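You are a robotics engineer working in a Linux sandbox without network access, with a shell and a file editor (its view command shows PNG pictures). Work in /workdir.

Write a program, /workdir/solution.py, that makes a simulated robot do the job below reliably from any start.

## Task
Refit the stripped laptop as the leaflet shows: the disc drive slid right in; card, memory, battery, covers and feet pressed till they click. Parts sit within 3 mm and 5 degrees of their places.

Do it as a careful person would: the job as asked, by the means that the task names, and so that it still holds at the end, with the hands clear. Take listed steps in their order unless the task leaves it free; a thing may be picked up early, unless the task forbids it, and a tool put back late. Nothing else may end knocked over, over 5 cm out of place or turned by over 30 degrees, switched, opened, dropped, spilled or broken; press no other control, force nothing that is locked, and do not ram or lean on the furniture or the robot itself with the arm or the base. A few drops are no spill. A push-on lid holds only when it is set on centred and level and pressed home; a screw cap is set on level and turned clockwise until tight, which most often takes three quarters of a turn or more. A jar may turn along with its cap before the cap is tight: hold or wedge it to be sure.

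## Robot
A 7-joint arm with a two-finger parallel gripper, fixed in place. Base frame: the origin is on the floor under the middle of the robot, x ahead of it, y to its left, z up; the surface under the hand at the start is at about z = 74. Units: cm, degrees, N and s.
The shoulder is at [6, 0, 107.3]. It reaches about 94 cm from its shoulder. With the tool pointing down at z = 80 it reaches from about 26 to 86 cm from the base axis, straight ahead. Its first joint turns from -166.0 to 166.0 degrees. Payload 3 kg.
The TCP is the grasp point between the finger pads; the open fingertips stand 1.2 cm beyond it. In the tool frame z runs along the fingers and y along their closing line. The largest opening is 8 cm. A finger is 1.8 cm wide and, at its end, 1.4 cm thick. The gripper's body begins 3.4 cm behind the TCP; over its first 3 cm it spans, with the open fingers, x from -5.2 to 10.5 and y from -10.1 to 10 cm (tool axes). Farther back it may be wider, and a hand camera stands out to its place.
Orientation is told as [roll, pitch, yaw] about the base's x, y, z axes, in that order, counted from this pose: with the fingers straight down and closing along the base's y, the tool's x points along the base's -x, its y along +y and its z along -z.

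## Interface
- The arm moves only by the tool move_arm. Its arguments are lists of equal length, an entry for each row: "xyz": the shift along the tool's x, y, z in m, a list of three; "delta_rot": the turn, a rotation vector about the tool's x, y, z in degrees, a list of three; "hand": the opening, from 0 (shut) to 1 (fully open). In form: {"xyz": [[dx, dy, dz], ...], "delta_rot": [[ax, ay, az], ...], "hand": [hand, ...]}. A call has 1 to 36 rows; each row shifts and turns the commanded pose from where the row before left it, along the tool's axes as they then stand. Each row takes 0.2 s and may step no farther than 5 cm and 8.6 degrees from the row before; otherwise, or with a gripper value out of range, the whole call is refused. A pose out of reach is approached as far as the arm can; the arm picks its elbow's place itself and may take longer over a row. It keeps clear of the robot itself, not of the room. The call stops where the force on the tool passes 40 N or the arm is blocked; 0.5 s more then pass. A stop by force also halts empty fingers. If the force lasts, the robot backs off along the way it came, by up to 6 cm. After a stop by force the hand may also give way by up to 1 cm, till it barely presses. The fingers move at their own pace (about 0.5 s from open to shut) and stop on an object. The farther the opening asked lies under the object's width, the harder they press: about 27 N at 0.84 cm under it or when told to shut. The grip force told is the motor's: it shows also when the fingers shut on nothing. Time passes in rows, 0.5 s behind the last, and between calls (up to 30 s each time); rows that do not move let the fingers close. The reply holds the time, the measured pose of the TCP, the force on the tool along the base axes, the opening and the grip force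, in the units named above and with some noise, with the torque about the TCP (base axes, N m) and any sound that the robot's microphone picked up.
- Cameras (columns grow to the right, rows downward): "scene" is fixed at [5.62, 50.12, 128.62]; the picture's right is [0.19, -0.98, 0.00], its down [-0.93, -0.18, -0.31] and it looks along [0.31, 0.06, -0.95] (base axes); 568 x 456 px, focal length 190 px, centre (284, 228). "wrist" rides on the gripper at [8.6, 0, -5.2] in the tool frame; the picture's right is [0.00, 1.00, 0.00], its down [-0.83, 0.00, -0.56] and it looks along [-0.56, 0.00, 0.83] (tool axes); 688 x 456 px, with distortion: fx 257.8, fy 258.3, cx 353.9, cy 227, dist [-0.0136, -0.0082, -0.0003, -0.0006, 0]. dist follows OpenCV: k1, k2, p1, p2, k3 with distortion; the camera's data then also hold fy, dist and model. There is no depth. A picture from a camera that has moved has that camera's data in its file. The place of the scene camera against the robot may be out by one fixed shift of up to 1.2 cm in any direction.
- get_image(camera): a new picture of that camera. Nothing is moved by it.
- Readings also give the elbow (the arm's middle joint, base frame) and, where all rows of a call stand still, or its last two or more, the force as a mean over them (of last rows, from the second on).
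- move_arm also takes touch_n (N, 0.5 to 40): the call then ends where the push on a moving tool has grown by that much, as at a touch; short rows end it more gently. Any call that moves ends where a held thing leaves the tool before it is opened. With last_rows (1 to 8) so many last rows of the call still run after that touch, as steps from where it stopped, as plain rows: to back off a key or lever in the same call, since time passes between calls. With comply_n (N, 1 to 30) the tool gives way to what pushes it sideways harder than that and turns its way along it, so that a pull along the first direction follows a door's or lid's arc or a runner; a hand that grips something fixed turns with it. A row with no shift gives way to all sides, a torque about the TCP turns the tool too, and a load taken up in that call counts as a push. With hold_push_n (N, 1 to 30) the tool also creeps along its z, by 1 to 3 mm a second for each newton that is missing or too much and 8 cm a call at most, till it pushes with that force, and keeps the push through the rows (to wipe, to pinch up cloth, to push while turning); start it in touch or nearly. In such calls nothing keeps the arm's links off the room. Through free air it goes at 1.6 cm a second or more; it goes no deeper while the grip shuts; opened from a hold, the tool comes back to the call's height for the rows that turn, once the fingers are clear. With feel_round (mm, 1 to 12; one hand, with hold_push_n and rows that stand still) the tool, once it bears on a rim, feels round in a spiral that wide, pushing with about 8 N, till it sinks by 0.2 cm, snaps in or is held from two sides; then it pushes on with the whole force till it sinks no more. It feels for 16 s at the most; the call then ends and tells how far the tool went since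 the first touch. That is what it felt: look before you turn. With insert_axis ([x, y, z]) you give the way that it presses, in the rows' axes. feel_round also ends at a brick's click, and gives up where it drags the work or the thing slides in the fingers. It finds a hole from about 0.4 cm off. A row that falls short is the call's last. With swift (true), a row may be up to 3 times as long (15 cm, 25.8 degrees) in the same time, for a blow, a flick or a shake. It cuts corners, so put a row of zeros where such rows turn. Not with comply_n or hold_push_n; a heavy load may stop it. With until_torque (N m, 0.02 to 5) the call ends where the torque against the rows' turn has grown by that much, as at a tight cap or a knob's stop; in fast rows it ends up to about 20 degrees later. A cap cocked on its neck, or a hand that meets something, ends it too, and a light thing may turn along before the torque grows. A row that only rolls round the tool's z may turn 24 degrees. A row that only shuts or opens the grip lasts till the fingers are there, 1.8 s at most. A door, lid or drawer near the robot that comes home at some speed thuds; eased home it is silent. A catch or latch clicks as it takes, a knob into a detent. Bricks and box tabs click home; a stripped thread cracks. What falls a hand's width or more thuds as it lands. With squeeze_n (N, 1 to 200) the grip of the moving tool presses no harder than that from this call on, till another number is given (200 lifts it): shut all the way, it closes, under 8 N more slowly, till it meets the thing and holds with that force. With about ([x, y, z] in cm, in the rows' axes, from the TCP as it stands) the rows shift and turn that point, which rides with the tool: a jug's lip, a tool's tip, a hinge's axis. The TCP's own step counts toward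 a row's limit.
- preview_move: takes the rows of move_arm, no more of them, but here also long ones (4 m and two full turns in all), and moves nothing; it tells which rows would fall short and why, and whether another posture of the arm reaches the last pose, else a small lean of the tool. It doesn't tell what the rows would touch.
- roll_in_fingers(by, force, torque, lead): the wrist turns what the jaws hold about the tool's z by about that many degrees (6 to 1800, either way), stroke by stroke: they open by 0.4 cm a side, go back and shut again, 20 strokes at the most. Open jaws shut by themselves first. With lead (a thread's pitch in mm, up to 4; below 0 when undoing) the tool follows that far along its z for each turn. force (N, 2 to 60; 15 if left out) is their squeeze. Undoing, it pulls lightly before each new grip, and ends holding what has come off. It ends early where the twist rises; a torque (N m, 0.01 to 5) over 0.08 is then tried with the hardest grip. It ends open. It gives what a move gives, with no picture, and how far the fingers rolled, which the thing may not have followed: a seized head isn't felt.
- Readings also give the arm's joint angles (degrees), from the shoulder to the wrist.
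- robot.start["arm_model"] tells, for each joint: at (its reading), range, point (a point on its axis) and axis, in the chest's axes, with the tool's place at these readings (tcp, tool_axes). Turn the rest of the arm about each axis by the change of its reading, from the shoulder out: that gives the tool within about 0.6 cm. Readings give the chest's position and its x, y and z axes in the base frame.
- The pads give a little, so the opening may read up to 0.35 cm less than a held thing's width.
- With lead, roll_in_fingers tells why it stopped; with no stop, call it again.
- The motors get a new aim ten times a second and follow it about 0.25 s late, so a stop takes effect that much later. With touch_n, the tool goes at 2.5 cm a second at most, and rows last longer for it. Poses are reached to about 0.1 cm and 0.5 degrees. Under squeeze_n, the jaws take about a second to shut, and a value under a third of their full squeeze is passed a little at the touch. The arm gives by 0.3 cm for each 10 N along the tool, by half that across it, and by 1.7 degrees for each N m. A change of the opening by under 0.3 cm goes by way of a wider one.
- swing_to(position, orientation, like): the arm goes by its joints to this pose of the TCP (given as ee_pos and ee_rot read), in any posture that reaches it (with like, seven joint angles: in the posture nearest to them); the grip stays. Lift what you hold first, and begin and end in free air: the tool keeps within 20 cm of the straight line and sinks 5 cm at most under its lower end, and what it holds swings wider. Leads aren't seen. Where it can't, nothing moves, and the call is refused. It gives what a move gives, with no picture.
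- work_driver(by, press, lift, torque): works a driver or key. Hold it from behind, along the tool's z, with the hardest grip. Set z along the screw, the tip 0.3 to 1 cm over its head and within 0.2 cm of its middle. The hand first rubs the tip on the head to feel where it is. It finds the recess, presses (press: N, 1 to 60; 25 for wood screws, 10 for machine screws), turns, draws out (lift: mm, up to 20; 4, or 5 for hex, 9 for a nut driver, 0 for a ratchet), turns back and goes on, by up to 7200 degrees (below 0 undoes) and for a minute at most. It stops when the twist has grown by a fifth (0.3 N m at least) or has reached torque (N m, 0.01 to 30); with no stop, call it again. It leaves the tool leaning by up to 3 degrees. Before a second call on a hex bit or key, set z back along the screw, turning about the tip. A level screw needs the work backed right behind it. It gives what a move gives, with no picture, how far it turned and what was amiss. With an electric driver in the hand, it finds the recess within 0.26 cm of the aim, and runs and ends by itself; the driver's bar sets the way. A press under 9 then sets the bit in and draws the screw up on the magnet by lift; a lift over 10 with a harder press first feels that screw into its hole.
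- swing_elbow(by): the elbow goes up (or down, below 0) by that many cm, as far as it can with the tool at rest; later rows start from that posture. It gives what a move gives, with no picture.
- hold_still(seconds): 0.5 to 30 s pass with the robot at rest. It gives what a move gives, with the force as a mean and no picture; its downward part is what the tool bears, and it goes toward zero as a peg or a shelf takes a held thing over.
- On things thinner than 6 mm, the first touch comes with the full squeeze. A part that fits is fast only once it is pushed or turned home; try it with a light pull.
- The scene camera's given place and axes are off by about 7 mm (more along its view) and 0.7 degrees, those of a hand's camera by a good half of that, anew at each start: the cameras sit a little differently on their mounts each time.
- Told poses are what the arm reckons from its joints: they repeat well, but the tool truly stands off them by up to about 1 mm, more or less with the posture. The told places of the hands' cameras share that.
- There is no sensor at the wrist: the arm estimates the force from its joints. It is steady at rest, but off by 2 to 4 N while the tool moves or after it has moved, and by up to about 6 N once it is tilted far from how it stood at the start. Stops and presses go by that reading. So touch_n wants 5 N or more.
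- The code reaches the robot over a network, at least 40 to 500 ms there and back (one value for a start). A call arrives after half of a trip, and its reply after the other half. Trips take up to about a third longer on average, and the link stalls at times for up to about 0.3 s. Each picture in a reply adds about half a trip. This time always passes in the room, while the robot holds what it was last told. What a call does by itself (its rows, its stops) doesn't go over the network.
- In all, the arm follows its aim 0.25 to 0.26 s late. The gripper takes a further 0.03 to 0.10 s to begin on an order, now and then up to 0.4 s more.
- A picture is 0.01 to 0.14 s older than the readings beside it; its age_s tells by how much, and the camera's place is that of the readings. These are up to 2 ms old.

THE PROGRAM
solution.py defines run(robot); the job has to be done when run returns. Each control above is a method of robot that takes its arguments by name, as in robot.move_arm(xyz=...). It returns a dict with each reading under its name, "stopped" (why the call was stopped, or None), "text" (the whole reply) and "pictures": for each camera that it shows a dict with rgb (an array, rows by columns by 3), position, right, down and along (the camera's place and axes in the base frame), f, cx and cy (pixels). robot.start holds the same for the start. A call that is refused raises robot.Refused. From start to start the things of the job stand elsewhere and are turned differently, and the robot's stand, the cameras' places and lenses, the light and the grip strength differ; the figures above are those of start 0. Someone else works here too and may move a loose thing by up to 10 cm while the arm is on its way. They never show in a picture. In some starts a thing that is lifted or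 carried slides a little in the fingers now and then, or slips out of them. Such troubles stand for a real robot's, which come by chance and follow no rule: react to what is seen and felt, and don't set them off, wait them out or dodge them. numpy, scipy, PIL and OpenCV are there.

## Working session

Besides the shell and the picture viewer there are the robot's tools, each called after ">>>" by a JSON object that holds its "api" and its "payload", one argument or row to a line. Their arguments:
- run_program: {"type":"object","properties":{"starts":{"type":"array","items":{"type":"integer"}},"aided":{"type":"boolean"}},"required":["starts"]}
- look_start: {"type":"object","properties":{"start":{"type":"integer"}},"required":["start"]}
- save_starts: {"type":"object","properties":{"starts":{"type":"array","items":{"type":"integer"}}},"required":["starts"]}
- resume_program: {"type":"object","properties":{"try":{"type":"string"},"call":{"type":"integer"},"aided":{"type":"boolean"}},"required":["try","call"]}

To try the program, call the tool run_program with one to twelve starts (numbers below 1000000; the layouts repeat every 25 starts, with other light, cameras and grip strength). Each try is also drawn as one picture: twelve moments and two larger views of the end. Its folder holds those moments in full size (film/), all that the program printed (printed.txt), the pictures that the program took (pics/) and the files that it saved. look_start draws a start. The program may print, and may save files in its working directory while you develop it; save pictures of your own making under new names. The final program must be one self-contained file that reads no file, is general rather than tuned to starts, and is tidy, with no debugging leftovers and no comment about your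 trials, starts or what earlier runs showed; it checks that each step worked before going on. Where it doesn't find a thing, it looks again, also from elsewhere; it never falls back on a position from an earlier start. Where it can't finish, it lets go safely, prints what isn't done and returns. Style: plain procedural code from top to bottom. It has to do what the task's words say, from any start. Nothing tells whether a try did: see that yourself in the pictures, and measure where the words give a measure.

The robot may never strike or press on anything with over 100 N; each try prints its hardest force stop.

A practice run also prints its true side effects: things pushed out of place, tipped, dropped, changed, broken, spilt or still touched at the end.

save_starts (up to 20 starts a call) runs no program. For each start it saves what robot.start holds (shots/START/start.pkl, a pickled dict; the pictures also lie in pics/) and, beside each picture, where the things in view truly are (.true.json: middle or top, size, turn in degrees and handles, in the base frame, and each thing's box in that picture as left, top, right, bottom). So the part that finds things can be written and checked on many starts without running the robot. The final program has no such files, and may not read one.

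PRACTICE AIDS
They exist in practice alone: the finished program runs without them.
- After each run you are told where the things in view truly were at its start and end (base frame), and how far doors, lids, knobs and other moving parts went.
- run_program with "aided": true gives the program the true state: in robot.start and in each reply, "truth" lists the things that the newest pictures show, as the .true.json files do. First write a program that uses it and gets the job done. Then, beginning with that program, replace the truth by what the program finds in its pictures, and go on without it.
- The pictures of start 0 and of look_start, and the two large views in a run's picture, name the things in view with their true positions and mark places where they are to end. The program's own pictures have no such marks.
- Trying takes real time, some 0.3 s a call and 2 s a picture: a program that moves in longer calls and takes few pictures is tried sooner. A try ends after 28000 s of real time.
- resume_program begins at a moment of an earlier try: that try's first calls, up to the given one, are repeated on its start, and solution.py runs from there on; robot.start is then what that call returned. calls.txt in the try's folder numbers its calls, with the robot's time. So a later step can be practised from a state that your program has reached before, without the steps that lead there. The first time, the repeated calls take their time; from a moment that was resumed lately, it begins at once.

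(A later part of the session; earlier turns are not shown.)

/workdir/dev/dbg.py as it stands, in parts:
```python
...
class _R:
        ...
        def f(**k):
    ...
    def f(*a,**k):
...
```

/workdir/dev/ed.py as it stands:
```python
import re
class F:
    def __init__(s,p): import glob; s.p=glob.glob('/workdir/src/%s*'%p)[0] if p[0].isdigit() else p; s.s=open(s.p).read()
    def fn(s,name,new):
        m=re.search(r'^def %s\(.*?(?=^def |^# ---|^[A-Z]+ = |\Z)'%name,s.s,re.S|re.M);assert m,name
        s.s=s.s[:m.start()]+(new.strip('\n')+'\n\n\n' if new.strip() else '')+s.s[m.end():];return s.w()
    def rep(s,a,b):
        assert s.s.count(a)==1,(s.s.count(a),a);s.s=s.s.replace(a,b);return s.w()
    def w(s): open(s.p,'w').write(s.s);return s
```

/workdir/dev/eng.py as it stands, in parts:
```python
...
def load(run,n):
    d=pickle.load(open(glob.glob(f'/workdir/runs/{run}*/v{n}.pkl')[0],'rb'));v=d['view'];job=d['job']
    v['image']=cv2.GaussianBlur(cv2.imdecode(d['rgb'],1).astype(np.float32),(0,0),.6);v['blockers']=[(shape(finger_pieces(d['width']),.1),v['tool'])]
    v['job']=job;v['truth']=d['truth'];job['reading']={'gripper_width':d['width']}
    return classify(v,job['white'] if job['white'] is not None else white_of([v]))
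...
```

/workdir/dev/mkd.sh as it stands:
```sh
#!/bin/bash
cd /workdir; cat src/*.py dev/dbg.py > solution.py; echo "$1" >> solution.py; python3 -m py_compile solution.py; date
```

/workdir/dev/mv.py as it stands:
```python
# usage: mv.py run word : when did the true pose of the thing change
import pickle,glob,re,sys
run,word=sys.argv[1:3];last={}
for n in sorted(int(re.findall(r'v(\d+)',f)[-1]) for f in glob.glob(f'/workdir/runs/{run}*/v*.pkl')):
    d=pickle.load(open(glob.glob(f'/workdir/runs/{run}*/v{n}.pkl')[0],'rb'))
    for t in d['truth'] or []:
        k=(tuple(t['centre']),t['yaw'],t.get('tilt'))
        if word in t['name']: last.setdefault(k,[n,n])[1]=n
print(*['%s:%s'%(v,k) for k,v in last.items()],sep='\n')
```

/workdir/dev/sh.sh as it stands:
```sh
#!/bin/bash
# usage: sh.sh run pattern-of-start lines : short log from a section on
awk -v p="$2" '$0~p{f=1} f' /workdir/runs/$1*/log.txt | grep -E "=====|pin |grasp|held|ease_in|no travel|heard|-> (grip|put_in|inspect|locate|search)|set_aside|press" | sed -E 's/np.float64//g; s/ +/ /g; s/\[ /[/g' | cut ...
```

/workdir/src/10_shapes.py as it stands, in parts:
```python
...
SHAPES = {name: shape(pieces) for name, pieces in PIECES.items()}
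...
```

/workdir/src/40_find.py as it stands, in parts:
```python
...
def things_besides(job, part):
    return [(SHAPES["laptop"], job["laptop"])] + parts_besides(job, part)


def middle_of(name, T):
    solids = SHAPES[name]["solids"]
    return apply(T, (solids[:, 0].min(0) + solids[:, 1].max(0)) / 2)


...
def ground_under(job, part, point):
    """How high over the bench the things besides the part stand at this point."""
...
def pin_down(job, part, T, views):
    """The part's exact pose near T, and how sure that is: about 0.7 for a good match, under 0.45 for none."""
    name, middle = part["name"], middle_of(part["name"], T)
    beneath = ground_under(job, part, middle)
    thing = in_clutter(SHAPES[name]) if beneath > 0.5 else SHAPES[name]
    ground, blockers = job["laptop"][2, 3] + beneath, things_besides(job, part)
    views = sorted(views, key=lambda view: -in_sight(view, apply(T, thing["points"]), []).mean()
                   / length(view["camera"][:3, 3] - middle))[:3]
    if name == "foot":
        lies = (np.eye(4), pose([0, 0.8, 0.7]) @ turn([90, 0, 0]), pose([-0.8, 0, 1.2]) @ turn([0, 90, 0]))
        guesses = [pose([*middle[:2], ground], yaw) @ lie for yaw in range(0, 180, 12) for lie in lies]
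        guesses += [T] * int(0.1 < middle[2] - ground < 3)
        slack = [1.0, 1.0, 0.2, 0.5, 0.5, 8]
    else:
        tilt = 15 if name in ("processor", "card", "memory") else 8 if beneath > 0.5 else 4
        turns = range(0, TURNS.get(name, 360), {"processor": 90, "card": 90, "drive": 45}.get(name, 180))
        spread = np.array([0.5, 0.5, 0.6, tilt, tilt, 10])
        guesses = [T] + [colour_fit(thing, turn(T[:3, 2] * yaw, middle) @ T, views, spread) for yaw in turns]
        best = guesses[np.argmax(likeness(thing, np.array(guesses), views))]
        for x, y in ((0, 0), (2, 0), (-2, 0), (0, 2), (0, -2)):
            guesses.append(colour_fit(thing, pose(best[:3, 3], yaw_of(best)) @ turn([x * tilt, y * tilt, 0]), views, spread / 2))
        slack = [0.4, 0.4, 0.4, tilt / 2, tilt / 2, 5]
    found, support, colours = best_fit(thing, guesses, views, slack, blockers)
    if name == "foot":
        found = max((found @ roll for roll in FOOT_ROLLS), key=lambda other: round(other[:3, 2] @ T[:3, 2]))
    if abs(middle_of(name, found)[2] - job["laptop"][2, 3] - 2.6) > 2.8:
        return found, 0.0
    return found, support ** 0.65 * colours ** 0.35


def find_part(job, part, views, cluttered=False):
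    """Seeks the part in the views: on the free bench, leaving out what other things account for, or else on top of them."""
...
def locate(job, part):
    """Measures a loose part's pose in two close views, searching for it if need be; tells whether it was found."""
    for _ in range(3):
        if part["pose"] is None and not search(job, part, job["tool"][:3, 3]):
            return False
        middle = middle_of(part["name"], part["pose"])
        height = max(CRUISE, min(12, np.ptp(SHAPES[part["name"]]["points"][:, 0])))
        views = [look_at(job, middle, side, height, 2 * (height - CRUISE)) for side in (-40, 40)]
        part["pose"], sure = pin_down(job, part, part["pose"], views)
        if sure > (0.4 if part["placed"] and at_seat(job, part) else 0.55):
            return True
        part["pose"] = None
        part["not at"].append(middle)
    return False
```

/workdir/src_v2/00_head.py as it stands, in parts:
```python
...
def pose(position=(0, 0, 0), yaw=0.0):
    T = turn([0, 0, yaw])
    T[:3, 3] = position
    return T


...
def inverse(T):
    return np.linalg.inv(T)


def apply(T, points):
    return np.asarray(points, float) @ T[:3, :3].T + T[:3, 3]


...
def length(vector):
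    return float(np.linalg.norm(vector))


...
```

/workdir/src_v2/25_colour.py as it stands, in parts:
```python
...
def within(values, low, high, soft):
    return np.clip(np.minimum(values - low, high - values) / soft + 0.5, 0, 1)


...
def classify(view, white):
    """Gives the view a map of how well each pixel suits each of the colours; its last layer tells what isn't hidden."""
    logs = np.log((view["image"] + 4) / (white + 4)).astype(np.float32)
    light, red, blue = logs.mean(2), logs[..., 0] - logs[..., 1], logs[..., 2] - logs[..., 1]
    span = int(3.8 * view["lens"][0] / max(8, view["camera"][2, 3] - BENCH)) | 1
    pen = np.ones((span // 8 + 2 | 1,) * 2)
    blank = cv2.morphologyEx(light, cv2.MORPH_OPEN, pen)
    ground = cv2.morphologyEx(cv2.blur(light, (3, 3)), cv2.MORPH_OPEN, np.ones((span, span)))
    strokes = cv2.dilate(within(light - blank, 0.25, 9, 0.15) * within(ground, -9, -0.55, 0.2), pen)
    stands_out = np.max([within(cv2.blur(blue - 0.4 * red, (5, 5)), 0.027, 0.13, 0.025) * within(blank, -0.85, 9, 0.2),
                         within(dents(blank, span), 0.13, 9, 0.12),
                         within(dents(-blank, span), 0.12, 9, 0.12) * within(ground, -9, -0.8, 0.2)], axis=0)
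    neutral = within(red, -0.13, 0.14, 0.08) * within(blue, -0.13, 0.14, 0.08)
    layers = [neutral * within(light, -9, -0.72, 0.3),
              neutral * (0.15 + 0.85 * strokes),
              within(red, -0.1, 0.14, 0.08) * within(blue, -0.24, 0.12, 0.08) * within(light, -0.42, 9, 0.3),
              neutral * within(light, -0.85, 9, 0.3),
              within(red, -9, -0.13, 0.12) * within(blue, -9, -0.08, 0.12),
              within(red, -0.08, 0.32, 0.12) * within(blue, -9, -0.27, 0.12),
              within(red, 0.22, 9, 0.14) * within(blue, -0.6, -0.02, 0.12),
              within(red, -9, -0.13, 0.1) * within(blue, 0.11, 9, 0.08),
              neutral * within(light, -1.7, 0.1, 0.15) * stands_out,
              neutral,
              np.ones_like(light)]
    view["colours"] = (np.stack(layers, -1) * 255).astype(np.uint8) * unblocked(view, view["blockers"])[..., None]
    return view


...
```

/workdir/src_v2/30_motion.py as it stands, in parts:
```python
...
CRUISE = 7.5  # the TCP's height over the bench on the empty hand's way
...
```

```bash
cd /workdir && dev/sh.sh 028 "===== 12" 70; python3 dev/mv.py 028 foot
```

```text
===== 12 foot call 620
 pin foot ([41.46 -18.64 0.67 89.93 0.09 163.2 ],0.64) (v624,v627)
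-> locate True
grasp ((1, (0.0)), '[42.07 -16.61 1.57 -0.07 42.93 73.24]', 4.2, 'lift', None)
 ease_in [42.06 -16.61 1.57 -0.07 42.93 73.02] ((0.8),) left 0.27
-> grip True
held [-1. -0.03 -2.43 -0.08 48.12 0. ] yaw -90.2 s 0.62 at [41.5 -18.64 2.74 -90.83 -0.18 -17.21] v642 True
-> put_in False
set_aside foot
 ease_in [-27.32 -9.67 4.24 0.07 -32.12 90.21] (0.55,) left 0.07
-> set_aside None
 pin foot ([-27.29 -9.43 1.65 -16.09 -0.21 -0.34],0.48) (v657,v660)
 pin foot ([-12.84 -21.16 -0.03 -0.01 0.02 127.15],0.45) (v664,v667)
 -> search True
 pin foot ([-27.37 -9.06 1.4 -0.02 -0.34 -179.1 ],0.61) (v671,v674)
-> locate True
grasp ((0, (0.0)), '[-27.35 -9.06 3.25 -0.02 -0.34 -179.1 ]', 3.2, 'lift', (0.0))
 ease_in [-27.42 -9.04 3.25 -0.02 -0.34 -179.13] ((0.8),) left 0.07
-> grip True
held [0.07 -0.02 -2.02 0.08 -2.15 0. ] yaw -179.8 s 0.54 at [-27.44 -9.06 3.38 0.03 2.58 1.1 ] v685 True
 held [0.08 -0.03 -2.01 0.09 -2.69 -0. ] yaw -179.7 s 0.56 at [-13.4 8.83 5.62 0.05 0.46 -0.05] v688 True
 held [0.07 -0.03 -2.01 0.07 -2.36 0. ] yaw -179.6 s 0.55 at [-13.49 8.85 3.66 -0.18 -0.22 0.35] v690 True
 ease_in [-13.51 8.77 4.73 -0.07 2.36 179.56] (0.8, (-0.28)) left 0.26
 held [0.07 -0.03 -2.01 0.07 -2.31 0. ] yaw -179.5 s 0.54 at [-13.53 8.83 3.63 -0.18 -0.27 0.12] v696 True
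 ease_in [-13.51 8.77 4.73 -0.07 2.31 179.46] (0.8, (-0.28)) left -0.14
-> put_in True
 pin foot ([-13.51 8.79 2.65 0.15 0. 1.64],0.52) (v710,v713)
-> inspect [-0.01 0.02 -0.06 2.22 0.29 1.43]
press foot 0.45
 ease_in [-13.51 8.82 5.53 0. 0. 180. ] (0.5, -0.45, 0.45) left -0.12
-> press None
 pin foot ([-13.53 8.77 2.65 0.15 0.08 1.02],0.56) (v734,v737)
-> inspect [-0.03 0.02 -0.07 2.83 0.02 0.16]
 pin foot ([-13.5 8.76 4.25 -2.83 0.04 -179.97],0.61) (v740,v743)
-> locate True
grasp ((1, (0.0)), '[-13.5 7.83 4.72 0.05 49.83 -89.95]', 4.2, 'lift', None)
 ease_in [-13.52 7.84 4.72 0.05 49.83 -89.64] ((0.8),) left 0.08
-> grip True
held [-0.25 0.02 -1.09 0.96 131.63 0. ] yaw -90.5 s 0.92 at [-13.46 8.78 6.32 1.62 0.1 0.05] v756 True
-> put_in False
set_aside foot
 ease_in [-27.3 -10.19 3.44 -0.33 -33.64 89.92] (0.55,) left -0.02
-> set_aside None
 pin foot ([-27.23 -9.95 2.38 -98.09 -0.25 0.48],0.53) (v776,v779)
 pin foot ([-12.94 -20.88 0.1 -0.01 -0.1 127.22],0.44) (v783,v786)
 -> search True
 pin foot ([-10.74 -2.13 3.29 -0.51 -0.12 -179.09],0.52) (v790,v793)
 pin foot ([-27.45 -9.05 1.21 -0.37 -0.02 -178.94],0.66) (v797,v800)
 -> search True
 pin foot ([-10.39 -1.91 3.03 0.1 0.07 -179.45],0.51) (v804,v807)
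-> locate False
 pin foot ([-27.66 -9.88 1.72 -0.13 89.82 91.38],0.59) (v811,v814)
 pin foot ([20.97 16.8 0.16 -0. -0. 179.75],0.28) (v811,v814)
 -> search True
 pin foot ([-3.83 8.58 2.9 -0.03 0.04 178.9 ],0.42) (v817,v820)
 pin foot ([-29.03 -9.93 0.2 -0.08 -0.07 177.43],0.73) (v824,v827)
 -> search True
 pin foot ([-28.06 -10.1 1.29 0.13 90.12 94.16],0.26) (v831,v834)
 pin foot ([-26.77 -9.84 1.58 0.05 90.18 90.48],0.56) (v838,v841)
 -> search True
 pin foot ([-6.07 10.8 0.85 -89.98 0. 91.17],0.47) (v845,v848)
-> locate False
 pin foot ([-28.85 -10.15 0.19 -0.17 -0.04 177.83],0.77) (v852,v855)
 pin foot ([-27.95 -10.02 1.41 0.03 90.03 150.55],0.49) (v852,v855)
 -> search True
 pin foot ([-28.56 -9.09 -0.16 0.04 0. 171.95],0.26) (v859,v862)
 pin foot ([-14.59 -21.07 0.09 -0.07 0.02 128.32],0.44) (v866,v869)
 -> search True
 pin foot ([-11.09 -2.27 3.54 0.2 0.09 -179.94],0.51) (v873,v876)
 pin foot ([-27.44 -9.05 1.15 -0.22 0.02 -179.02],0.65) (v880,v883)
[624, 632]:((37.5, 5.7, 74.7), -64.0, 90)
[642, 642]:((37.4, 5.7, 76.8), -64.0, 90)
[657, 677]:((-4.9, 60.9, 76.3), -45.0, 180)
[685, 685]:((-4.9, 60.9, 78.3), -45.0, 180)
[688, 688]:((17.6, 63.6, 80.5), -46.0, 177)
[690, 690]:((17.5, 63.6, 78.6), -46.0, 177)
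[696, 696]:((17.5, 63.5, 78.5), -46.0, 177)
[710, 1008]:((36.5, 44.5, 77.5), 135.0, 0)
[710, 713]:((17.5, 63.6, 77.5), -45.0, 180)
[734, 748]:((17.4, 63.6, 77.5), -45.0, 180)
[756, 756]:((17.5, 63.6, 79.5), -46.0, 180)
[776, 1008]:((-5.0, 60.9, 76.2), 135.0, 90)
```

```bash
cd /workdir && cat > /tmp/e.py <<'E'
exec(open('dev/ed.py').read())
F('40').rep('''    ground, blockers = job["laptop"][2, 3] + beneath, things_besides(job, part)
''','').rep('''        guesses = [pose([*middle[:2], ground], yaw) @ lie for yaw in range(0, 180, 12) for lie in lies]
        guesses += [T] * int(0.1 < middle[2] - ground < 3)
''','''        on_stand = beneath < 0.5 and middle[2] > job["laptop"][2, 3] + 1.8
        ground = job["laptop"][2, 3] + (1.4 if on_stand else beneath)
        guesses = [pose([*middle[:2], ground], yaw) @ lie for yaw in range(0, 180, 12) for lie in lies]
        guesses += [T] * int(0.1 < middle[2] - ground < 1.6)
''').rep('best_fit(thing, guesses, views, slack, blockers)','best_fit(thing, guesses, views, slack, things_besides(job, part))')
E
python3 /tmp/e.py; cat > dev/ft.py <<'E'
exec(open('/workdir/dev/eng.py').read())
cases=[('026_start0',12,(654,657),(-9.8,-.46)),('026_start0',12,(668,671),(-9.8,-.46)),('026_start3',11,(642,645),(-10.4,-.66)),('026_start3',11,(670,673),(-10.4,-.66)),('028',12,(783,786),(-27.4,-9.1)),('028',12,(797,800),(-27.4,-9.1)),('028',12,(824,827),(-27.4,-9.1))]
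_b=best_fit
def best_fit(*a,**k):
    r=_b(*a,**k);o.append((r[1]**.65*r[2]**.35,r[1],r[2],apply(inverse(job['laptop']),middle_of('foot',r[0]))));return r
for run,i,ns,true in cases:
    vs=[load(run,n) for n in ns];job=vs[-1]['job'];part=job['parts'][i];part['not at']=[];part['fitted']=False
    for c in (False,True):
        part['pose']=None;o=[];t=time.time();find_part(job,part,vs,c)
        o.sort(key=lambda x:-x[0]);T=[x for x in o if length(x[3][:2]-true)<.6][:1];Fa=[x for x in o if length(x[3][:2]-true)>=.6][:2]
        print(run,ns,c,'%.0fs'%(time.time()-t),len(o),'TRUE',*['%.2f(%.2f %.2f)'%x[:3] for x in T],'FALSE',*['%.2f(%.2f %.2f)%s'%(*x[:3],x[3].round(1)) for x in Fa])
for run,i,ns,true in [('026_start0',12,(647,650),(-9.8,-.46,3.2)),('026_start3',11,(635,638),(-10.4,-.66,3.2)),('028',12,(657,660),(-27.4,-9.3,1.5)),('028',12,(776,779),(-27.4,-9.3,1.5)),('028',12,(790,793),(-10.7,-2.1,3.2)),('026_start3',11,(719,722),(-4.4,8.5,3.2))]:
    vs=[load(run,n) for n in ns];job=vs[-1]['job'];part=job['parts'][i];o=[];pin_down(job,part,job['laptop']@pose(true),vs);x=o[0];print('close',run,ns,'%.2f(%.2f %.2f)%s'%(*x[:3],x[3].round(1)))
E
python3 dev/ft.py
```

```text
026_start0 (654, 657) False 2s 2 TRUE FALSE 0.29(0.30 0.28)[-19.4 -14.4   0.9] 0.28(0.40 0.14)[19.  15.2  0.9]
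026_start0 (654, 657) True 3s 3 TRUE 0.71(0.78 0.59) FALSE 0.38(0.33 0.48)[13.1  8.7  5. ] 0.31(0.26 0.44)[14.9  9.7  3.9]
026_start0 (668, 671) False 2s 2 TRUE FALSE 0.29(0.40 0.16)[19.9 15.2  1.1] 0.22(0.23 0.21)[-19.3 -14.    0.9]
026_start0 (668, 671) True 3s 4 TRUE 0.68(0.74 0.60) FALSE 0.37(0.35 0.39)[13.1  8.8  4.9] 0.33(0.32 0.34)[14.5 10.4  3.9]
026_start3 (642, 645) False 6s 10 TRUE FALSE 0.43(0.53 0.30)[-18.1   5.9   0.5] 0.39(0.48 0.27)[-18.2 -10.8   0.4]
026_start3 (642, 645) True 21s 32 TRUE FALSE 0.63(0.79 0.41)[-9.6 -0.6  3.9] 0.62(0.79 0.41)[-9.6 -0.6  3.9]
026_start3 (670, 673) False 1s 3 TRUE FALSE 0.28(0.26 0.33)[-16.4 -12.6   0.8] 0.19(0.22 0.16)[24.  18.6  0.9]
026_start3 (670, 673) True 15s 32 TRUE 0.55(0.62 0.46) FALSE 0.66(0.76 0.51)[-9.4 -0.7  4. ] 0.66(0.76 0.51)[-9.4 -0.7  4. ]
028 (783, 786) False 6s 8 TRUE FALSE 0.56(0.58 0.53)[-26.8  -9.    1.5] 0.56(0.58 0.52)[-26.8  -9.    1.5]
028 (783, 786) True 9s 16 TRUE 0.70(0.88 0.45) FALSE 0.52(0.57 0.45)[-11.2  -2.2   4.1] 0.52(0.72 0.29)[-6.2  8.7  4. ]
028 (797, 800) False 2s 3 TRUE 0.66(0.85 0.40) FALSE 0.42(0.38 0.50)[-29.1  -9.2   1.7] 0.36(0.45 0.23)[19.  15.3  0.8]
028 (797, 800) True 15s 32 TRUE 0.66(0.87 0.40) FALSE 0.60(0.72 0.44)[-9.  -2.   4.1] 0.60(0.72 0.43)[-10.1  -2.    4. ]
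028 (824, 827) False 1s 1 TRUE FALSE 0.73(0.78 0.65)[-29.   -9.9   1. ]
028 (824, 827) True 1s 1 TRUE 0.79(0.90 0.61) FALSE
close 026_start0 (647, 650) 0.52(0.63 0.36)[-9.8 -0.5  4. ]
close 026_start3 (635, 638) 0.46(0.57 0.32)[-9.6 -0.6  3.9]
close 028 (657, 660) 0.64(0.71 0.52)[-27.4  -9.1   2.2]
close 028 (776, 779) 0.61(0.72 0.46)[-27.3  -9.1   2.2]
close 028 (790, 793) 0.53(0.62 0.39)[-10.8  -2.1   4. ]
close 026_start3 (719, 722) 0.51(0.49 0.55)[-4.5  8.5  4. ]
```

```bash
cd /workdir && cat > /tmp/e.py <<'E'
exec(open('dev/ed.py').read())
F('25').rep('neutral * within(light, -1.7, 0.1, 0.15) * stands_out,','neutral * within(light, -1.7, 0.1, 0.15) * stands_out * (1 - strokes),')
F('40').rep('''        height = max(CRUISE, min(12, np.ptp(SHAPES[part["name"]]["points"][:, 0])))
''','''        faint = part["name"] == "foot" and ground_under(job, part, middle) > 0.5
        height = 12 if faint else np.clip(np.ptp(SHAPES[part["name"]]["points"][:, 0]), CRUISE, 12)
''')
E
python3 /tmp/e.py; sed -i 's/-10.4,-.66/-9.6,-.6/g' dev/ft.py; python3 dev/ft.py
```

```text
026_start0 (654, 657) False 1s 2 TRUE FALSE 0.30(0.30 0.28)[-19.4 -14.4   0.9] 0.22(0.30 0.13)[20.6 15.2  0.9]
026_start0 (654, 657) True 4s 9 TRUE 0.68(0.78 0.53) FALSE 0.35(0.34 0.39)[14.6  9.7  3.9] 0.34(0.32 0.37)[13.1  8.7  5. ]
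026_start0 (668, 671) False 1s 2 TRUE FALSE 0.28(0.28 0.26)[-19.4 -14.4   0.9] 0.24(0.41 0.09)[19.9 15.2  1.1]
026_start0 (668, 671) True 14s 32 TRUE 0.64(0.76 0.47) FALSE 0.49(0.61 0.33)[-13.2   7.4   3.9] 0.40(0.38 0.44)[12.1  8.   5. ]
026_start3 (642, 645) False 4s 10 TRUE FALSE 0.43(0.51 0.31)[-18.1   4.9   0.5] 0.38(0.48 0.24)[-18.2 -10.8   0.4]
026_start3 (642, 645) True 14s 32 TRUE 0.66(0.79 0.48) FALSE 0.48(0.50 0.45)[-9.1  9.5  3.8] 0.46(0.44 0.50)[-9.1  9.4  4. ]
026_start3 (670, 673) False 1s 3 TRUE FALSE 0.32(0.31 0.34)[-16.1 -12.6   1.4] 0.19(0.22 0.16)[24.  18.6  0.9]
026_start3 (670, 673) True 1s 2 TRUE 0.72(0.76 0.66) FALSE 0.53(0.65 0.36)[-11.3  -0.8   4. ]
028 (783, 786) False 4s 8 TRUE FALSE 0.56(0.58 0.51)[-26.8  -9.    1.5] 0.46(0.45 0.48)[-12.5 -21.4   1.3]
028 (783, 786) True 5s 12 TRUE 0.70(0.88 0.46) FALSE 0.51(0.51 0.50)[-16.5   8.8   3.8] 0.49(0.48 0.51)[-16.5   8.5   4. ]
028 (797, 800) False 1s 2 TRUE 0.66(0.85 0.41) FALSE 0.42(0.38 0.50)[-29.1  -9.2   1.7]
028 (797, 800) True 18s 32 TRUE 0.66(0.87 0.41) FALSE 0.40(0.40 0.39)[-8.9 -9.3  3.9] 0.39(0.41 0.37)[12.2  8.1  4.9]
028 (824, 827) False 1s 1 TRUE FALSE 0.72(0.78 0.63)[-29.   -9.9   1. ]
028 (824, 827) True 1s 1 TRUE 0.78(0.90 0.59) FALSE
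close 026_start0 (647, 650) 0.48(0.63 0.28)[-9.8 -0.5  4. ]
close 026_start3 (635, 638) 0.47(0.57 0.34)[-9.6 -0.7  3.9]
close 028 (657, 660) 0.64(0.71 0.52)[-27.4  -9.1   2.2]
close 028 (776, 779) 0.61(0.72 0.45)[-27.3  -9.1   2.2]
close 028 (790, 793) 0.31(0.62 0.08)[-10.8  -2.1   4. ]
close 026_start3 (719, 722) 0.19(0.52 0.03)[-4.6  8.5  4.1]
```

```bash
cd /workdir && python3 dev/sur.py feet 024_start0 024_start6 024_start17 026_start19 026_start3 026_start16 2>&1 | tail -14; dev/mkd.sh "LIMIT=1200;GO_ON=False;VERBOSE=True;RESUME='/workdir/runs/027_start0/job12_620.pkl'"
```

```text
024_start0 | foot [20. 34.] s0.78 n2 ok | foot [ 41. -18.] s0.73 n2 ok 4s
024_start6 | foot [46. -2.] s0.67 n16 ok | foot [41.  5.] s0.63 n16 ok 22s
024_start17 | foot [ 7. 19.] s0.69 n1 ok | foot [  7. -15.] s0.69 n2 ok 4s
026_start19 | foot [22.  5.] s0.62 n9 ok | foot [46. 10.] s0.55 n7 ok 10s
026_start3 | foot [28. 25.] s0.80 n1 ok | foot [ 17. -15.] s0.70 n1 ok 2s
026_start16 | foot [-6. 20.] s0.69 n2 ok | foot [34.  6.] s0.55 n15 ok 11s
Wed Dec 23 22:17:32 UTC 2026
```

>>> {"api": "resume_program", "payload": {
  "try": "027_start0",
  "call": 620,
  "aided": true
}}

```text
start 0: the program ran to its end; ended at 1463 s after 265 calls; force stops 0; side effects: none; picture: runs/029_start0/film.png
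truly, at the start (base frame, cm): laptop processor middle [29.7, 22.6, 75.5], turned -56.0 degrees; heat pipe middle [9.5, 80.6, 75.9], turned -45.0 degrees; laptop fan middle [34.5, 16.8, 75.8], turned -45.0 degrees; small solid-state disk middle [45.9, 18.7, 75.7], turned 45.0 degrees; slim disc drive middle [-4.0, 62.6, 76.2], turned -45.0 degrees; wireless card middle [40.7, 12.2, 75.3], turned -48.0 degrees; laptop memory stick middle [36.0, 29.2, 75.4], turned -57.0 degrees; laptop memory stick middle [40.8, 25.2, 75.4], turned -33.0 degrees; long battery pack middle [-15.9, 78.2, 75.2], turned 130.0 degrees; vented bay cover middle [5.2, 72.0, 75.8], turned -49.0 degrees; plain bay cover middle [51.4, 35.6, 75.8], turned -45.0 degrees; push-in foot middle [59.0, 57.1, 74.8], turned 179.0 degrees; push-in foot middle [37.5, 5.7, 74.7], turned -64.0 degrees; stripped laptop middle [20.9, 47.7, 75.6], turned -45.0 degrees
truly, at the end (base frame, cm): slim disc drive middle [10.8, 52.8, 76.1], turned -45.0 degrees; long battery pack middle [27.2, 54.2, 76.5], turned -45.0 degrees; vented bay cover middle [26.3, 44.0, 77.5], turned -45.0 degrees; plain bay cover middle [20.4, 38.2, 77.5], turned -45.0 degrees; push-in foot middle [36.5, 44.5, 77.5], turned 135.0 degrees; push-in foot middle [17.5, 63.6, 77.5], turned 134.0 degrees; stripped laptop middle [20.7, 47.8, 75.6], turned -45.0 degrees; leaflet middle [42.2, 77.5, 87.3], turned -45.0 degrees
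12 foot 620 OK grip put_:False set_ grip SLIP#675 sear sear sear grip put_ insp:-0.01,0.07,-0.05,2.6,-1,-0.57 pres insp:-0.03,0.04,-0.06,2.4,-0.94,0.02 grip
fitted 13 clicks 8 calls 885 t 1462.7 real 221 L [20.67 47.82 74.06] -45.15
```

```bash
cd /workdir && dev/mkd.sh "LIMIT=3000;GO_ON=False;VERBOSE=False"
```

```text
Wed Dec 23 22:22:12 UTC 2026
```

>>> {"api": "run_program", "payload": {
  "starts": [101,102,105,107,108,109,110,117],
  "aided": true
}}

```text
start 101: the program ran to its end; ended at 899 s after 678 calls; force stops 0; side effects: none; picture: runs/030_start101/film.png
truly, at the start (base frame, cm): laptop processor middle [13.9, -30.1, 75.3], turned -133.0 degrees; heat pipe middle [73.6, -9.5, 75.9], turned -135.0 degrees; laptop fan middle [9.8, -34.5, 75.8], turned -135.0 degrees; small solid-state disk middle [12.1, -45.8, 75.7], turned -47.0 degrees; slim disc drive middle [52.9, 6.2, 76.2], turned -116.0 degrees; wireless card middle [5.0, -38.6, 75.2], turned -121.0 degrees; laptop memory stick middle [21.0, -34.6, 75.4], turned -135.0 degrees; laptop memory stick middle [16.1, -39.5, 75.4], turned -137.0 degrees; long battery pack middle [70.9, 18.5, 75.1], turned -24.0 degrees; vented bay cover middle [65.0, -5.3, 75.8], turned -135.0 degrees; plain bay cover middle [28.5, -51.4, 75.8], turned -135.0 degrees; push-in foot middle [42.4, -42.1, 74.8], turned 29.0 degrees; push-in foot middle [50.0, -34.8, 74.8], turned 157.0 degrees; stripped laptop middle [40.7, -20.9, 75.6], turned -135.0 degrees
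truly, at the end (base frame, cm): slim disc drive middle [45.6, -10.8, 76.1], turned -135.0 degrees; long battery pack middle [47.0, -27.2, 76.3], turned -135.0 degrees; vented bay cover middle [36.8, -26.3, 77.5], turned -135.0 degrees; plain bay cover middle [31.0, -20.4, 77.5], turned -135.0 degrees; push-in foot middle [56.4, -17.5, 77.5], turned 45.0 degrees; push-in foot middle [37.3, -36.5, 77.5], turned 46.0 degrees; stripped laptop middle [40.6, -20.8, 75.6], turned -135.0 degrees; leaflet middle [57.5, -54.7, 87.3], turned -127.0 degrees
3 card 156 OK grip SLIP#179 put_:False sear grip put_ insp:-0.02,-0,0.15,0.07,-0.21,-0.34 snap pres
10 battery 511 OK grip put_ grip put_ insp:-0.01,-0.01,0.57,0.07,-0.19,-0.05 snap pres
fitted 13 clicks 8 calls 678 t 898.5 real 761 L [ 40.6  -20.82  74.05] -135.05

start 102: the program ran to its end; ended at 1174 s after 704 calls; force stops 3, the hardest at 40 N; side effects: none; picture: runs/030_start102/film.png
truly, at the start (base frame, cm): laptop processor middle [31.2, -14.9, 75.5], turned -88.0 degrees; heat pipe middle [58.8, 40.3, 75.9], turned -90.0 degrees; laptop fan middle [31.6, -22.3, 75.8], turned -89.0 degrees; small solid-state disk middle [40.7, -29.2, 75.7], turned 0.0 degrees; slim disc drive middle [35.3, 39.2, 76.2], turned 4.0 degrees; wireless card middle [31.7, -29.4, 75.5], turned -100.0 degrees; laptop memory stick middle [39.7, -15.2, 75.4], turned -89.0 degrees; laptop memory stick middle [40.8, -21.1, 75.4], turned -92.0 degrees; long battery pack middle [36.1, 58.0, 75.3], turned 63.0 degrees; vented bay cover middle [50.0, 37.1, 75.8], turned -87.0 degrees; plain bay cover middle [56.5, -21.2, 75.8], turned -90.0 degrees; push-in foot middle [62.2, 8.5, 74.8], turned 87.0 degrees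; push-in foot middle [60.4, 14.2, 74.8], turned 19.0 degrees
truly, at the end (base frame, cm): slim disc drive middle [39.9, 19.8, 76.1], turned -90.0 degrees; long battery pack middle [52.6, 9.2, 76.4], turned -90.0 degrees; vented bay cover middle [44.7, 2.6, 77.5], turned -90.0 degrees; plain bay cover middle [36.5, 2.7, 77.5], turned -90.0 degrees; push-in foot middle [52.2, -4.3, 77.5], turned 90.0 degrees; push-in foot middle [52.3, 22.7, 77.5], turned 90.0 degrees; stripped laptop middle [43.5, 9.2, 75.6], turned -90.0 degrees; leaflet middle [76.5, 0.1, 87.3], turned -88.0 degrees
1 fan 76 OK grip slid#96[0.36, 0.37, 2.05] put_ insp:0.01,0.22,-0.08,-0.24,-0.57,-0.15 pres insp:0.04,0.14,-0.07,-0.48,-0.74,-0.06
3 card 177 OK FORCE#192 grip put_ insp:-0.01,-0,0.15,0.56,-0.32,-0.85 snap pres
7 drive 359 OK FORCE#375 FORCE#376 line star push
10 battery 508 OK grip SLIP#531 put_:False sear grip slid#560[-0.02, 0.53, 0.05] put_ grip put_ insp:-0.03,0.05,0.65,0.34,-0.57,-0.02 snap pres
fitted 13 clicks 8 calls 704 t 1173.2 real 892 L [43.75  9.25 74.03] -89.86

start 105: the program ran to its end; ended at 948 s after 683 calls; force stops 1, the hardest at 40 N; side effects: none; picture: runs/030_start105/film.png
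truly, at the start (base frame, cm): laptop processor middle [43.8, 7.5, 75.5], turned -48.0 degrees; heat pipe middle [23.7, 66.5, 75.9], turned -45.0 degrees; laptop fan middle [48.6, 2.7, 75.8], turned -45.0 degrees; small solid-state disk middle [59.3, 4.4, 75.7], turned 41.0 degrees; slim disc drive middle [10.2, 48.5, 76.2], turned -45.0 degrees; wireless card middle [53.8, -2.3, 75.5], turned -46.0 degrees; laptop memory stick middle [48.6, 13.1, 75.4], turned -41.0 degrees; laptop memory stick middle [55.6, 10.7, 75.4], turned -45.0 degrees; long battery pack middle [-3.7, 65.1, 75.1], turned -101.0 degrees; vented bay cover middle [19.3, 58.2, 75.8], turned -44.0 degrees; plain bay cover middle [65.7, 21.5, 75.8], turned -48.0 degrees; push-in foot middle [52.5, 46.1, 74.8], turned -103.0 degrees; push-in foot middle [71.2, 36.5, 74.8], turned 122.0 degrees; stripped laptop middle [35.0, 33.6, 75.6], turned -45.0 degrees
truly, at the end (base frame, cm): slim disc drive middle [24.8, 38.6, 76.1], turned -45.0 degrees; long battery pack middle [41.2, 40.1, 76.4], turned -45.0 degrees; vented bay cover middle [40.3, 29.9, 77.5], turned -45.0 degrees; plain bay cover middle [34.4, 24.1, 77.5], turned -45.0 degrees; push-in foot middle [31.5, 49.5, 77.5], turned -46.0 degrees; push-in foot middle [50.5, 30.4, 77.5], turned -45.0 degrees; stripped laptop middle [34.8, 33.8, 75.6], turned -45.0 degrees; leaflet middle [59.9, 61.5, 87.3], turned -42.0 degrees
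10 battery 444 OK grip slid#471[-0.05, 0.34, 0.04] put_ grip put_ insp:-0.02,0.01,0.58,0.06,0.7,-0.12 snap pres
11 foot 537 OK grip put_ insp:-0.24,0.11,0.06,1.1,9.7,-1.6 FORCE#641 snap pres
fitted 13 clicks 8 calls 683 t 948.0 real 791 L [34.76 33.7  73.95] -45.47

start 107: the program ran to its end; ended at 1040 s after 660 calls; force stops 0; side effects: none; picture: runs/030_start107/film.png
truly, at the start (base frame, cm): laptop processor middle [44.3, 21.1, 75.3], turned -47.0 degrees; heat pipe middle [23.7, 80.6, 75.9], turned -45.0 degrees; laptop fan middle [48.6, 16.8, 75.8], turned -45.0 degrees; small solid-state disk middle [60.0, 18.7, 75.7], turned 45.0 degrees; slim disc drive middle [7.0, 62.3, 76.2], turned 116.0 degrees; wireless card middle [54.4, 11.1, 75.5], turned -46.0 degrees; laptop memory stick middle [50.3, 28.8, 75.4], turned -54.0 degrees; laptop memory stick middle [54.6, 24.2, 75.4], turned -45.0 degrees; long battery pack middle [-3.0, 77.4, 75.2], turned -164.0 degrees; vented bay cover middle [20.1, 73.0, 75.8], turned -46.0 degrees; plain bay cover middle [64.9, 35.1, 75.8], turned -42.0 degrees; push-in foot middle [56.2, 32.8, 75.1], turned -46.0 degrees; push-in foot middle [30.8, 28.6, 74.8], turned -161.0 degrees
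truly, at the end (base frame, cm): slim disc drive middle [24.9, 52.7, 76.1], turned -45.0 degrees; long battery pack middle [41.3, 54.2, 76.5], turned -45.0 degrees; vented bay cover middle [40.4, 44.0, 77.5], turned -45.0 degrees; plain bay cover middle [34.6, 38.2, 77.5], turned -45.0 degrees; push-in foot middle [31.6, 63.6, 77.5], turned 135.0 degrees; push-in foot middle [50.6, 44.4, 77.5], turned -46.0 degrees; stripped laptop middle [34.9, 47.8, 75.6], turned -45.0 degrees; leaflet middle [59.5, 68.7, 87.3], turned -42.0 degrees
10 battery 493 OK grip put_ grip put_ insp:0.01,-0.01,0.62,0.06,-0.32,-0.19 snap pres
fitted 13 clicks 8 calls 660 t 1039.5 real 922 L [34.94 47.78 74.07] -45.06

start 108: the program ran to its end; ended at 1402 s after 891 calls; force stops 2, the hardest at 40 N; side effects: none; picture: runs/030_start108/film.png
truly, at the start (base frame, cm): laptop processor middle [44.4, 15.5, 75.5], turned -52.0 degrees; heat pipe middle [23.7, 73.6, 75.9], turned -45.0 degrees; laptop fan middle [48.6, 9.8, 75.8], turned -45.0 degrees; small solid-state disk middle [60.0, 11.7, 75.7], turned 45.0 degrees; slim disc drive middle [6.8, 54.3, 76.2], turned 144.0 degrees; wireless card middle [54.0, 4.4, 75.5], turned -55.0 degrees; laptop memory stick middle [54.7, 24.9, 75.0], turned -61.0 degrees; laptop memory stick middle [57.4, 19.6, 75.2], turned -47.0 degrees; long battery pack middle [2.9, 72.3, 75.2], turned 39.0 degrees; vented bay cover middle [19.4, 65.0, 75.8], turned -45.0 degrees; plain bay cover middle [65.9, 28.3, 75.8], turned -48.0 degrees; push-in foot middle [36.2, 17.4, 74.8], turned -94.0 degrees; push-in foot middle [58.7, 1.7, 74.8], turned -40.0 degrees
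truly, at the end (base frame, cm): slim disc drive middle [24.9, 45.6, 76.1], turned -45.0 degrees; long battery pack middle [41.4, 47.2, 76.4], turned -45.0 degrees; vented bay cover middle [40.4, 36.9, 77.5], turned -45.0 degrees; plain bay cover middle [34.6, 31.1, 77.5], turned -45.0 degrees; push-in foot middle [50.6, 37.3, 77.5], turned -45.0 degrees; push-in foot middle [31.6, 56.5, 77.5], turned -45.0 degrees; stripped laptop middle [34.9, 40.7, 75.6], turned -45.0 degrees; leaflet middle [58.5, 66.8, 87.3], turned -50.0 degrees
1 fan 76 OK grip slid#99[0.25, -0.17, -1.65] put_ insp:0,0.07,-0.07,-1.2,-0.4,-0.63
7 drive 309 OK line FORCE#350 FORCE#351 line star push
10 battery 482 OK grip put_ grip put_ insp:-0.02,0.07,0.57,0.49,-0.27,0.02 snap pres
12 foot 610 OK sear sear sear sear sear grip pop snap put_
11 foot 695 OK insp:-0.77,-0.38,-0.1,2.5,1.8,1.3 grip:False sear sear sear sear pop grip snap put_
12 foot 795 OK insp:None grip:False sear sear sear grip snap put_
fitted 13 clicks 8 calls 891 t 1402.0 real 1255 L [34.89 40.69 74.04] -45.29

start 109: the program ran to its end; ended at 882 s after 656 calls; force stops 1, the hardest at 40 N; side effects: none; picture: runs/030_start109/film.png
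truly, at the start (base frame, cm): laptop processor middle [33.2, 18.3, 75.5], turned -47.0 degrees; heat pipe middle [13.0, 77.1, 75.9], turned -45.0 degrees; laptop fan middle [38.1, 13.8, 75.8], turned -40.0 degrees; small solid-state disk middle [49.4, 15.2, 75.7], turned 45.0 degrees; slim disc drive middle [1.4, 56.9, 76.2], turned -137.0 degrees; wireless card middle [43.3, 8.0, 75.5], turned -45.0 degrees; laptop memory stick middle [42.1, 26.6, 75.4], turned -55.0 degrees; laptop memory stick middle [46.2, 23.3, 75.2], turned -44.0 degrees; long battery pack middle [-15.4, 73.6, 75.3], turned -48.0 degrees; vented bay cover middle [8.8, 68.5, 75.8], turned -45.0 degrees; plain bay cover middle [54.9, 32.0, 75.8], turned -45.0 degrees; push-in foot middle [44.1, 44.5, 74.8], turned -74.0 degrees; push-in foot middle [66.4, 42.6, 74.8], turned 6.0 degrees; stripped laptop middle [24.4, 44.2, 75.6], turned -45.0 degrees
truly, at the end (base frame, cm): slim disc drive middle [14.2, 49.2, 76.1], turned -45.0 degrees; long battery pack middle [30.6, 50.6, 76.3], turned -45.0 degrees; vented bay cover middle [29.7, 40.4, 77.5], turned -45.0 degrees; plain bay cover middle [23.8, 34.6, 77.5], turned -45.0 degrees; push-in foot middle [20.9, 60.0, 77.5], turned -46.0 degrees; push-in foot middle [39.9, 40.9, 77.5], turned -46.0 degrees; stripped laptop middle [24.2, 44.3, 75.6], turned -45.0 degrees; leaflet middle [50.2, 67.0, 87.3], turned -42.0 degrees
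0 processor 36 OK grip put_:False set_ grip put_ insp:-0.02,0.02,0.02,0.33,-0.08,-0.12
7 drive 341 OK FORCE#360 line star push
10 battery 483 OK grip put_ grip put_ insp:0.02,-0.03,0.63,-0.5,-0.19,-0.08 snap pres
fitted 13 clicks 8 calls 656 t 881.7 real 730 L [24.13 44.19 74.  ] -45.22

start 110: the program ran to its end; ended at 961 s after 705 calls; force stops 1, the hardest at 40 N; side effects: none; picture: runs/030_start110/film.png
truly, at the start (base frame, cm): laptop processor middle [40.4, 18.5, 75.5], turned -53.0 degrees; heat pipe middle [20.1, 77.1, 75.9], turned -45.0 degrees; laptop fan middle [45.1, 13.3, 75.8], turned -45.0 degrees; small solid-state disk middle [56.5, 15.2, 75.7], turned 45.0 degrees; slim disc drive middle [3.0, 57.9, 76.2], turned -137.0 degrees; wireless card middle [51.9, 10.2, 74.5], turned -30.0 degrees; laptop memory stick middle [47.4, 26.8, 75.4], turned -46.0 degrees; laptop memory stick middle [51.1, 20.6, 75.4], turned -45.0 degrees; long battery pack middle [-7.3, 74.8, 75.1], turned -160.0 degrees; vented bay cover middle [15.8, 68.9, 75.8], turned -48.0 degrees; plain bay cover middle [62.0, 32.0, 75.8], turned -45.0 degrees; push-in foot middle [50.0, 52.7, 74.8], turned -64.0 degrees; push-in foot middle [55.6, 46.4, 74.8], turned -53.0 degrees; stripped laptop middle [31.5, 44.2, 75.6], turned -45.0 degrees
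truly, at the end (base frame, cm): slim disc drive middle [21.3, 49.3, 76.1], turned -45.0 degrees; long battery pack middle [37.7, 50.7, 76.3], turned -45.0 degrees; vented bay cover middle [36.7, 40.5, 77.5], turned -45.0 degrees; plain bay cover middle [30.9, 34.7, 77.5], turned -45.0 degrees; push-in foot middle [47.0, 40.9, 77.5], turned -45.0 degrees; push-in foot middle [28.0, 60.1, 77.5], turned -45.0 degrees; stripped laptop middle [31.2, 44.3, 75.6], turned -45.0 degrees; leaflet middle [62.3, 62.6, 87.3], turned -35.0 degrees
0 processor 37 OK grip put_:False set_ grip put_ insp:0.01,0.02,0.05,0.1,-0.57,0.43
1 fan 100 OK grip slid#122[-0.03, -0.08, -5.97] put_ insp:-0,-0.04,-0.08,-1.9,0.48,-0.02
7 drive 348 OK FORCE#364 line line star push
10 battery 521 OK grip put_ grip put_ insp:-0.01,0.09,0.62,0,-0.31,0.07 snap pres
fitted 13 clicks 8 calls 705 t 960.3 real 778 L [31.21 44.26 73.97] -45.42

start 117: the program ran to its end; ended at 1264 s after 827 calls; force stops 1, the hardest at 40 N; side effects: none; picture: runs/030_start117/film.png
truly, at the start (base frame, cm): laptop processor middle [32.7, -10.3, 75.3], turned -90.0 degrees; heat pipe middle [58.8, 45.3, 75.9], turned -90.0 degrees; laptop fan middle [31.3, -17.5, 75.8], turned -90.0 degrees; small solid-state disk middle [40.6, -24.1, 75.7], turned 1.0 degrees; slim disc drive middle [33.2, 38.9, 76.2], turned 88.0 degrees; wireless card middle [32.8, -25.3, 75.1], turned -91.0 degrees; laptop memory stick middle [45.1, -11.0, 75.1], turned -106.0 degrees; laptop memory stick middle [40.7, -16.5, 75.4], turned -90.0 degrees; long battery pack middle [38.1, 62.1, 75.1], turned -19.0 degrees; vented bay cover middle [49.7, 42.2, 75.8], turned -90.0 degrees; plain bay cover middle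 [56.5, -16.2, 75.8], turned -90.0 degrees; push-in foot middle [28.4, 7.1, 74.8], turned 79.0 degrees; push-in foot middle [62.2, 7.1, 74.8], turned -141.0 degrees; stripped laptop middle [43.5, 14.0, 75.6], turned -90.0 degrees
truly, at the end (base frame, cm): slim disc drive middle [39.9, 24.9, 76.1], turned -90.0 degrees; long battery pack middle [52.6, 14.3, 76.3], turned -90.0 degrees; vented bay cover middle [44.6, 7.8, 77.5], turned -90.0 degrees; plain bay cover middle [36.4, 7.8, 77.5], turned -90.0 degrees; push-in foot middle [52.2, 0.8, 77.5], turned 90.0 degrees; push-in foot middle [52.3, 27.8, 77.5], turned -90.0 degrees; stripped laptop middle [43.5, 14.4, 75.6], turned -90.0 degrees; leaflet middle [80.1, 9.9, 87.3], turned -86.0 degrees
0 processor 37 OK grip:False sear FORCE#76 grip:False grip put_ insp:0.04,-0.03,0.03,0.09,-0.49,-0.04
10 battery 557 OK grip put_ grip put_ insp:0.4,-0.08,0.94,-1,-5.2,-0.09 pres insp:0.01,0.14,0.44,-0.92,-2.5,-0.03 pres insp:-0.04,0.17,0.04,-1.2,-0.13,-0.1 grip put_ insp:-0.01,0.08,0.57,0.44,-0.11,-0.12 snap pres
fitted 13 clicks 8 calls 827 t 1263.3 real 997 L [43.47 14.3  73.98] -90.10
```

```bash
cd /workdir && grep -A14 "^parts" runs/030_start108/log.txt | grep foot; awk '/===== 12/{f=1} f' runs/030_start108/log.txt | grep -E "=====|pin foot.*,0\.(4[5-9]|[5-9])|grasp|-> (grip|locate|search)|survey" | sed -E 's/np.float64//g; s/ +/ /g; s/\[ /[/g' | cut -c1-100 | awk '{k=substr($0,1,22); if(k!=l) print; l=k}' | head -50; python3 dev/mv.py 030_start108 foot | head -12
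```

```text
   foot [ 17.38 -15.59  -0.06   0.07  -0.15 -49.58] 
   foot None
===== 12 foot call 610
 pin foot ([3.13 6.56 4.51 -0.03 90.07 86.57],0.45) (v615,v618)
 pin foot ([-15.21 6.38 3.03 0.12 -0.07 85.58],0.46) (v615,v618)
 pin foot ([4.7 5.58 4.49 -0.58 89.98 179.03],0.46) (v615,v618)
 pin foot ([1.17 5.94 3.17 -0.43 0.01 179.05],0.50) (v615,v618)
 pin foot ([-15.14 5.09 3.07 0.26 -0.02 88.86],0.48) (v615,v618)
 -> search True
 pin foot ([12.71 8.11 4.14 0.13 0.05 177.7 ],0.46) (v627,v630)
 pin foot ([-10.39 -1.75 3.13 -0.17 -0.04 179. ],0.45) (v627,v630)
 -> search True
 pin foot ([2.47 4.87 4.58 0.07 89.65 89.66],0.45) (v639,v642)
 pin foot ([3.97 5.61 3.32 -0.07 -0.03 179.61],0.45) (v639,v642)
 pin foot ([-10.65 -1.86 4.39 0.07 90. -173.15],0.49) (v639,v642)
 pin foot ([-10.34 -2.03 3.17 0.15 0.03 179.4 ],0.52) (v639,v642)
 pin foot ([13.62 8.5 3.5 -0.04 -0.2 -178.89],0.50) (v639,v642)
 pin foot ([13.62 8.49 3.54 -0.03 -0.18 -179.07],0.49) (v639,v642)
 -> search True
-> locate False
 pin foot ([-9.08 9.24 3.19 -0.01 0. -179.96],0.51) (v651,v654)
 pin foot ([-9.09 9.25 3.19 -0. 0.12 179.09],0.52) (v651,v654)
 pin foot ([12.92 9.09 4.16 -0.02 0. 89.12],0.58) (v651,v654)
 pin foot ([13.31 8.57 4.26 -0.02 0. -173.9 ],0.53) (v651,v654)
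 pin foot ([-9.55 6.89 4.37 -0.05 90. 93.11],0.47) (v651,v654)
 -> search True
 pin foot ([13.46 10.03 3.09 0.04 0.07 177.42],0.54) (v663,v666)
 pin foot ([2.45 5.73 2.95 0.06 0.14 179.61],0.54) (v663,v666)
 pin foot ([-9.8 -1.39 3.11 -0.32 -0.03 179.63],0.50) (v663,v666)
 pin foot ([3.32 5.72 3.06 0.32 0.02 179.71],0.51) (v663,v666)
 pin foot ([-1.12 5.87 1.85 0.16 0.02 179.49],0.53) (v663,v666)
 pin foot ([13.46 10.03 3.09 0.05 0.07 177.63],0.54) (v663,v666)
 pin foot ([13.13 10. 3.22 0. 0. 179.15],0.46) (v663,v666)
 pin foot ([-1.11 5.87 1.81 0.21 -0.01 179.34],0.54) (v663,v666)
 -> search True
 pin foot ([13.51 8.73 2.67 -0.02 0.03 179.96],0.55) (v669,v672)
-> locate True
grasp ((0, (0.0)), '[13.51 8.73 4.52 0.02 -0.03 -0.04]', 3.2, 'lift', (0.0))
-> grip True
===== 11 foot call 695
-> locate True
grasp ((0, (0.0)), '[13.69 8.39 4.57 -0.11 0.03 -0.97]', 3.2, 'lift', (0.0))
-> grip False
 pin foot ([3.98 5.58 3.28 -0.17 -0.02 180. ],0.45) (v721,v724)
 pin foot ([-12.56 -2.35 3.2 0.01 -0. -179.08],0.57) (v721,v724)
 pin foot ([-10.34 -1.98 4.4 0.06 90. -173.95],0.56) (v721,v724)
 -> search True
 pin foot ([-6.32 -20.4 1.26 0.09 90.08 -176.09],0.48) (v733,v736)
 -> search True
-> locate False
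 pin foot ([-7.8 7.93 3.15 0.15 -0.06 95.57],0.49) (v747,v750)
 pin foot ([3.3 5.6 3.11 0.02 0.05 177.64],0.48) (v747,v750)
[3, 586]:((36.2, 17.4, 74.8), -94.0, 0)
[3, 865]:((58.7, 1.7, 74.8), -40.0, 0)
[594, 594]:((36.2, 17.3, 76.8), -93.0, 0)
[597, 597]:((50.6, 37.4, 80.2), 135.0, 1)
[599, 599]:((50.6, 37.4, 78.4), 135.0, 3)
[615, 675]:((50.7, 37.3, 77.5), 135.0, 0)
[683, 683]:((50.6, 37.3, 79.5), 135.0, 0)
[686, 686]:((31.4, 56.5, 80.2), -45.0, 0)
[688, 688]:((31.5, 56.6, 78.3), -45.0, 0)
[708, 891]:((31.6, 56.5, 77.5), -45.0, 0)
[782, 782]:((31.6, 56.5, 79.5), -45.0, 0)
[785, 785]:((50.6, 37.4, 80.2), -45.0, 0)
```

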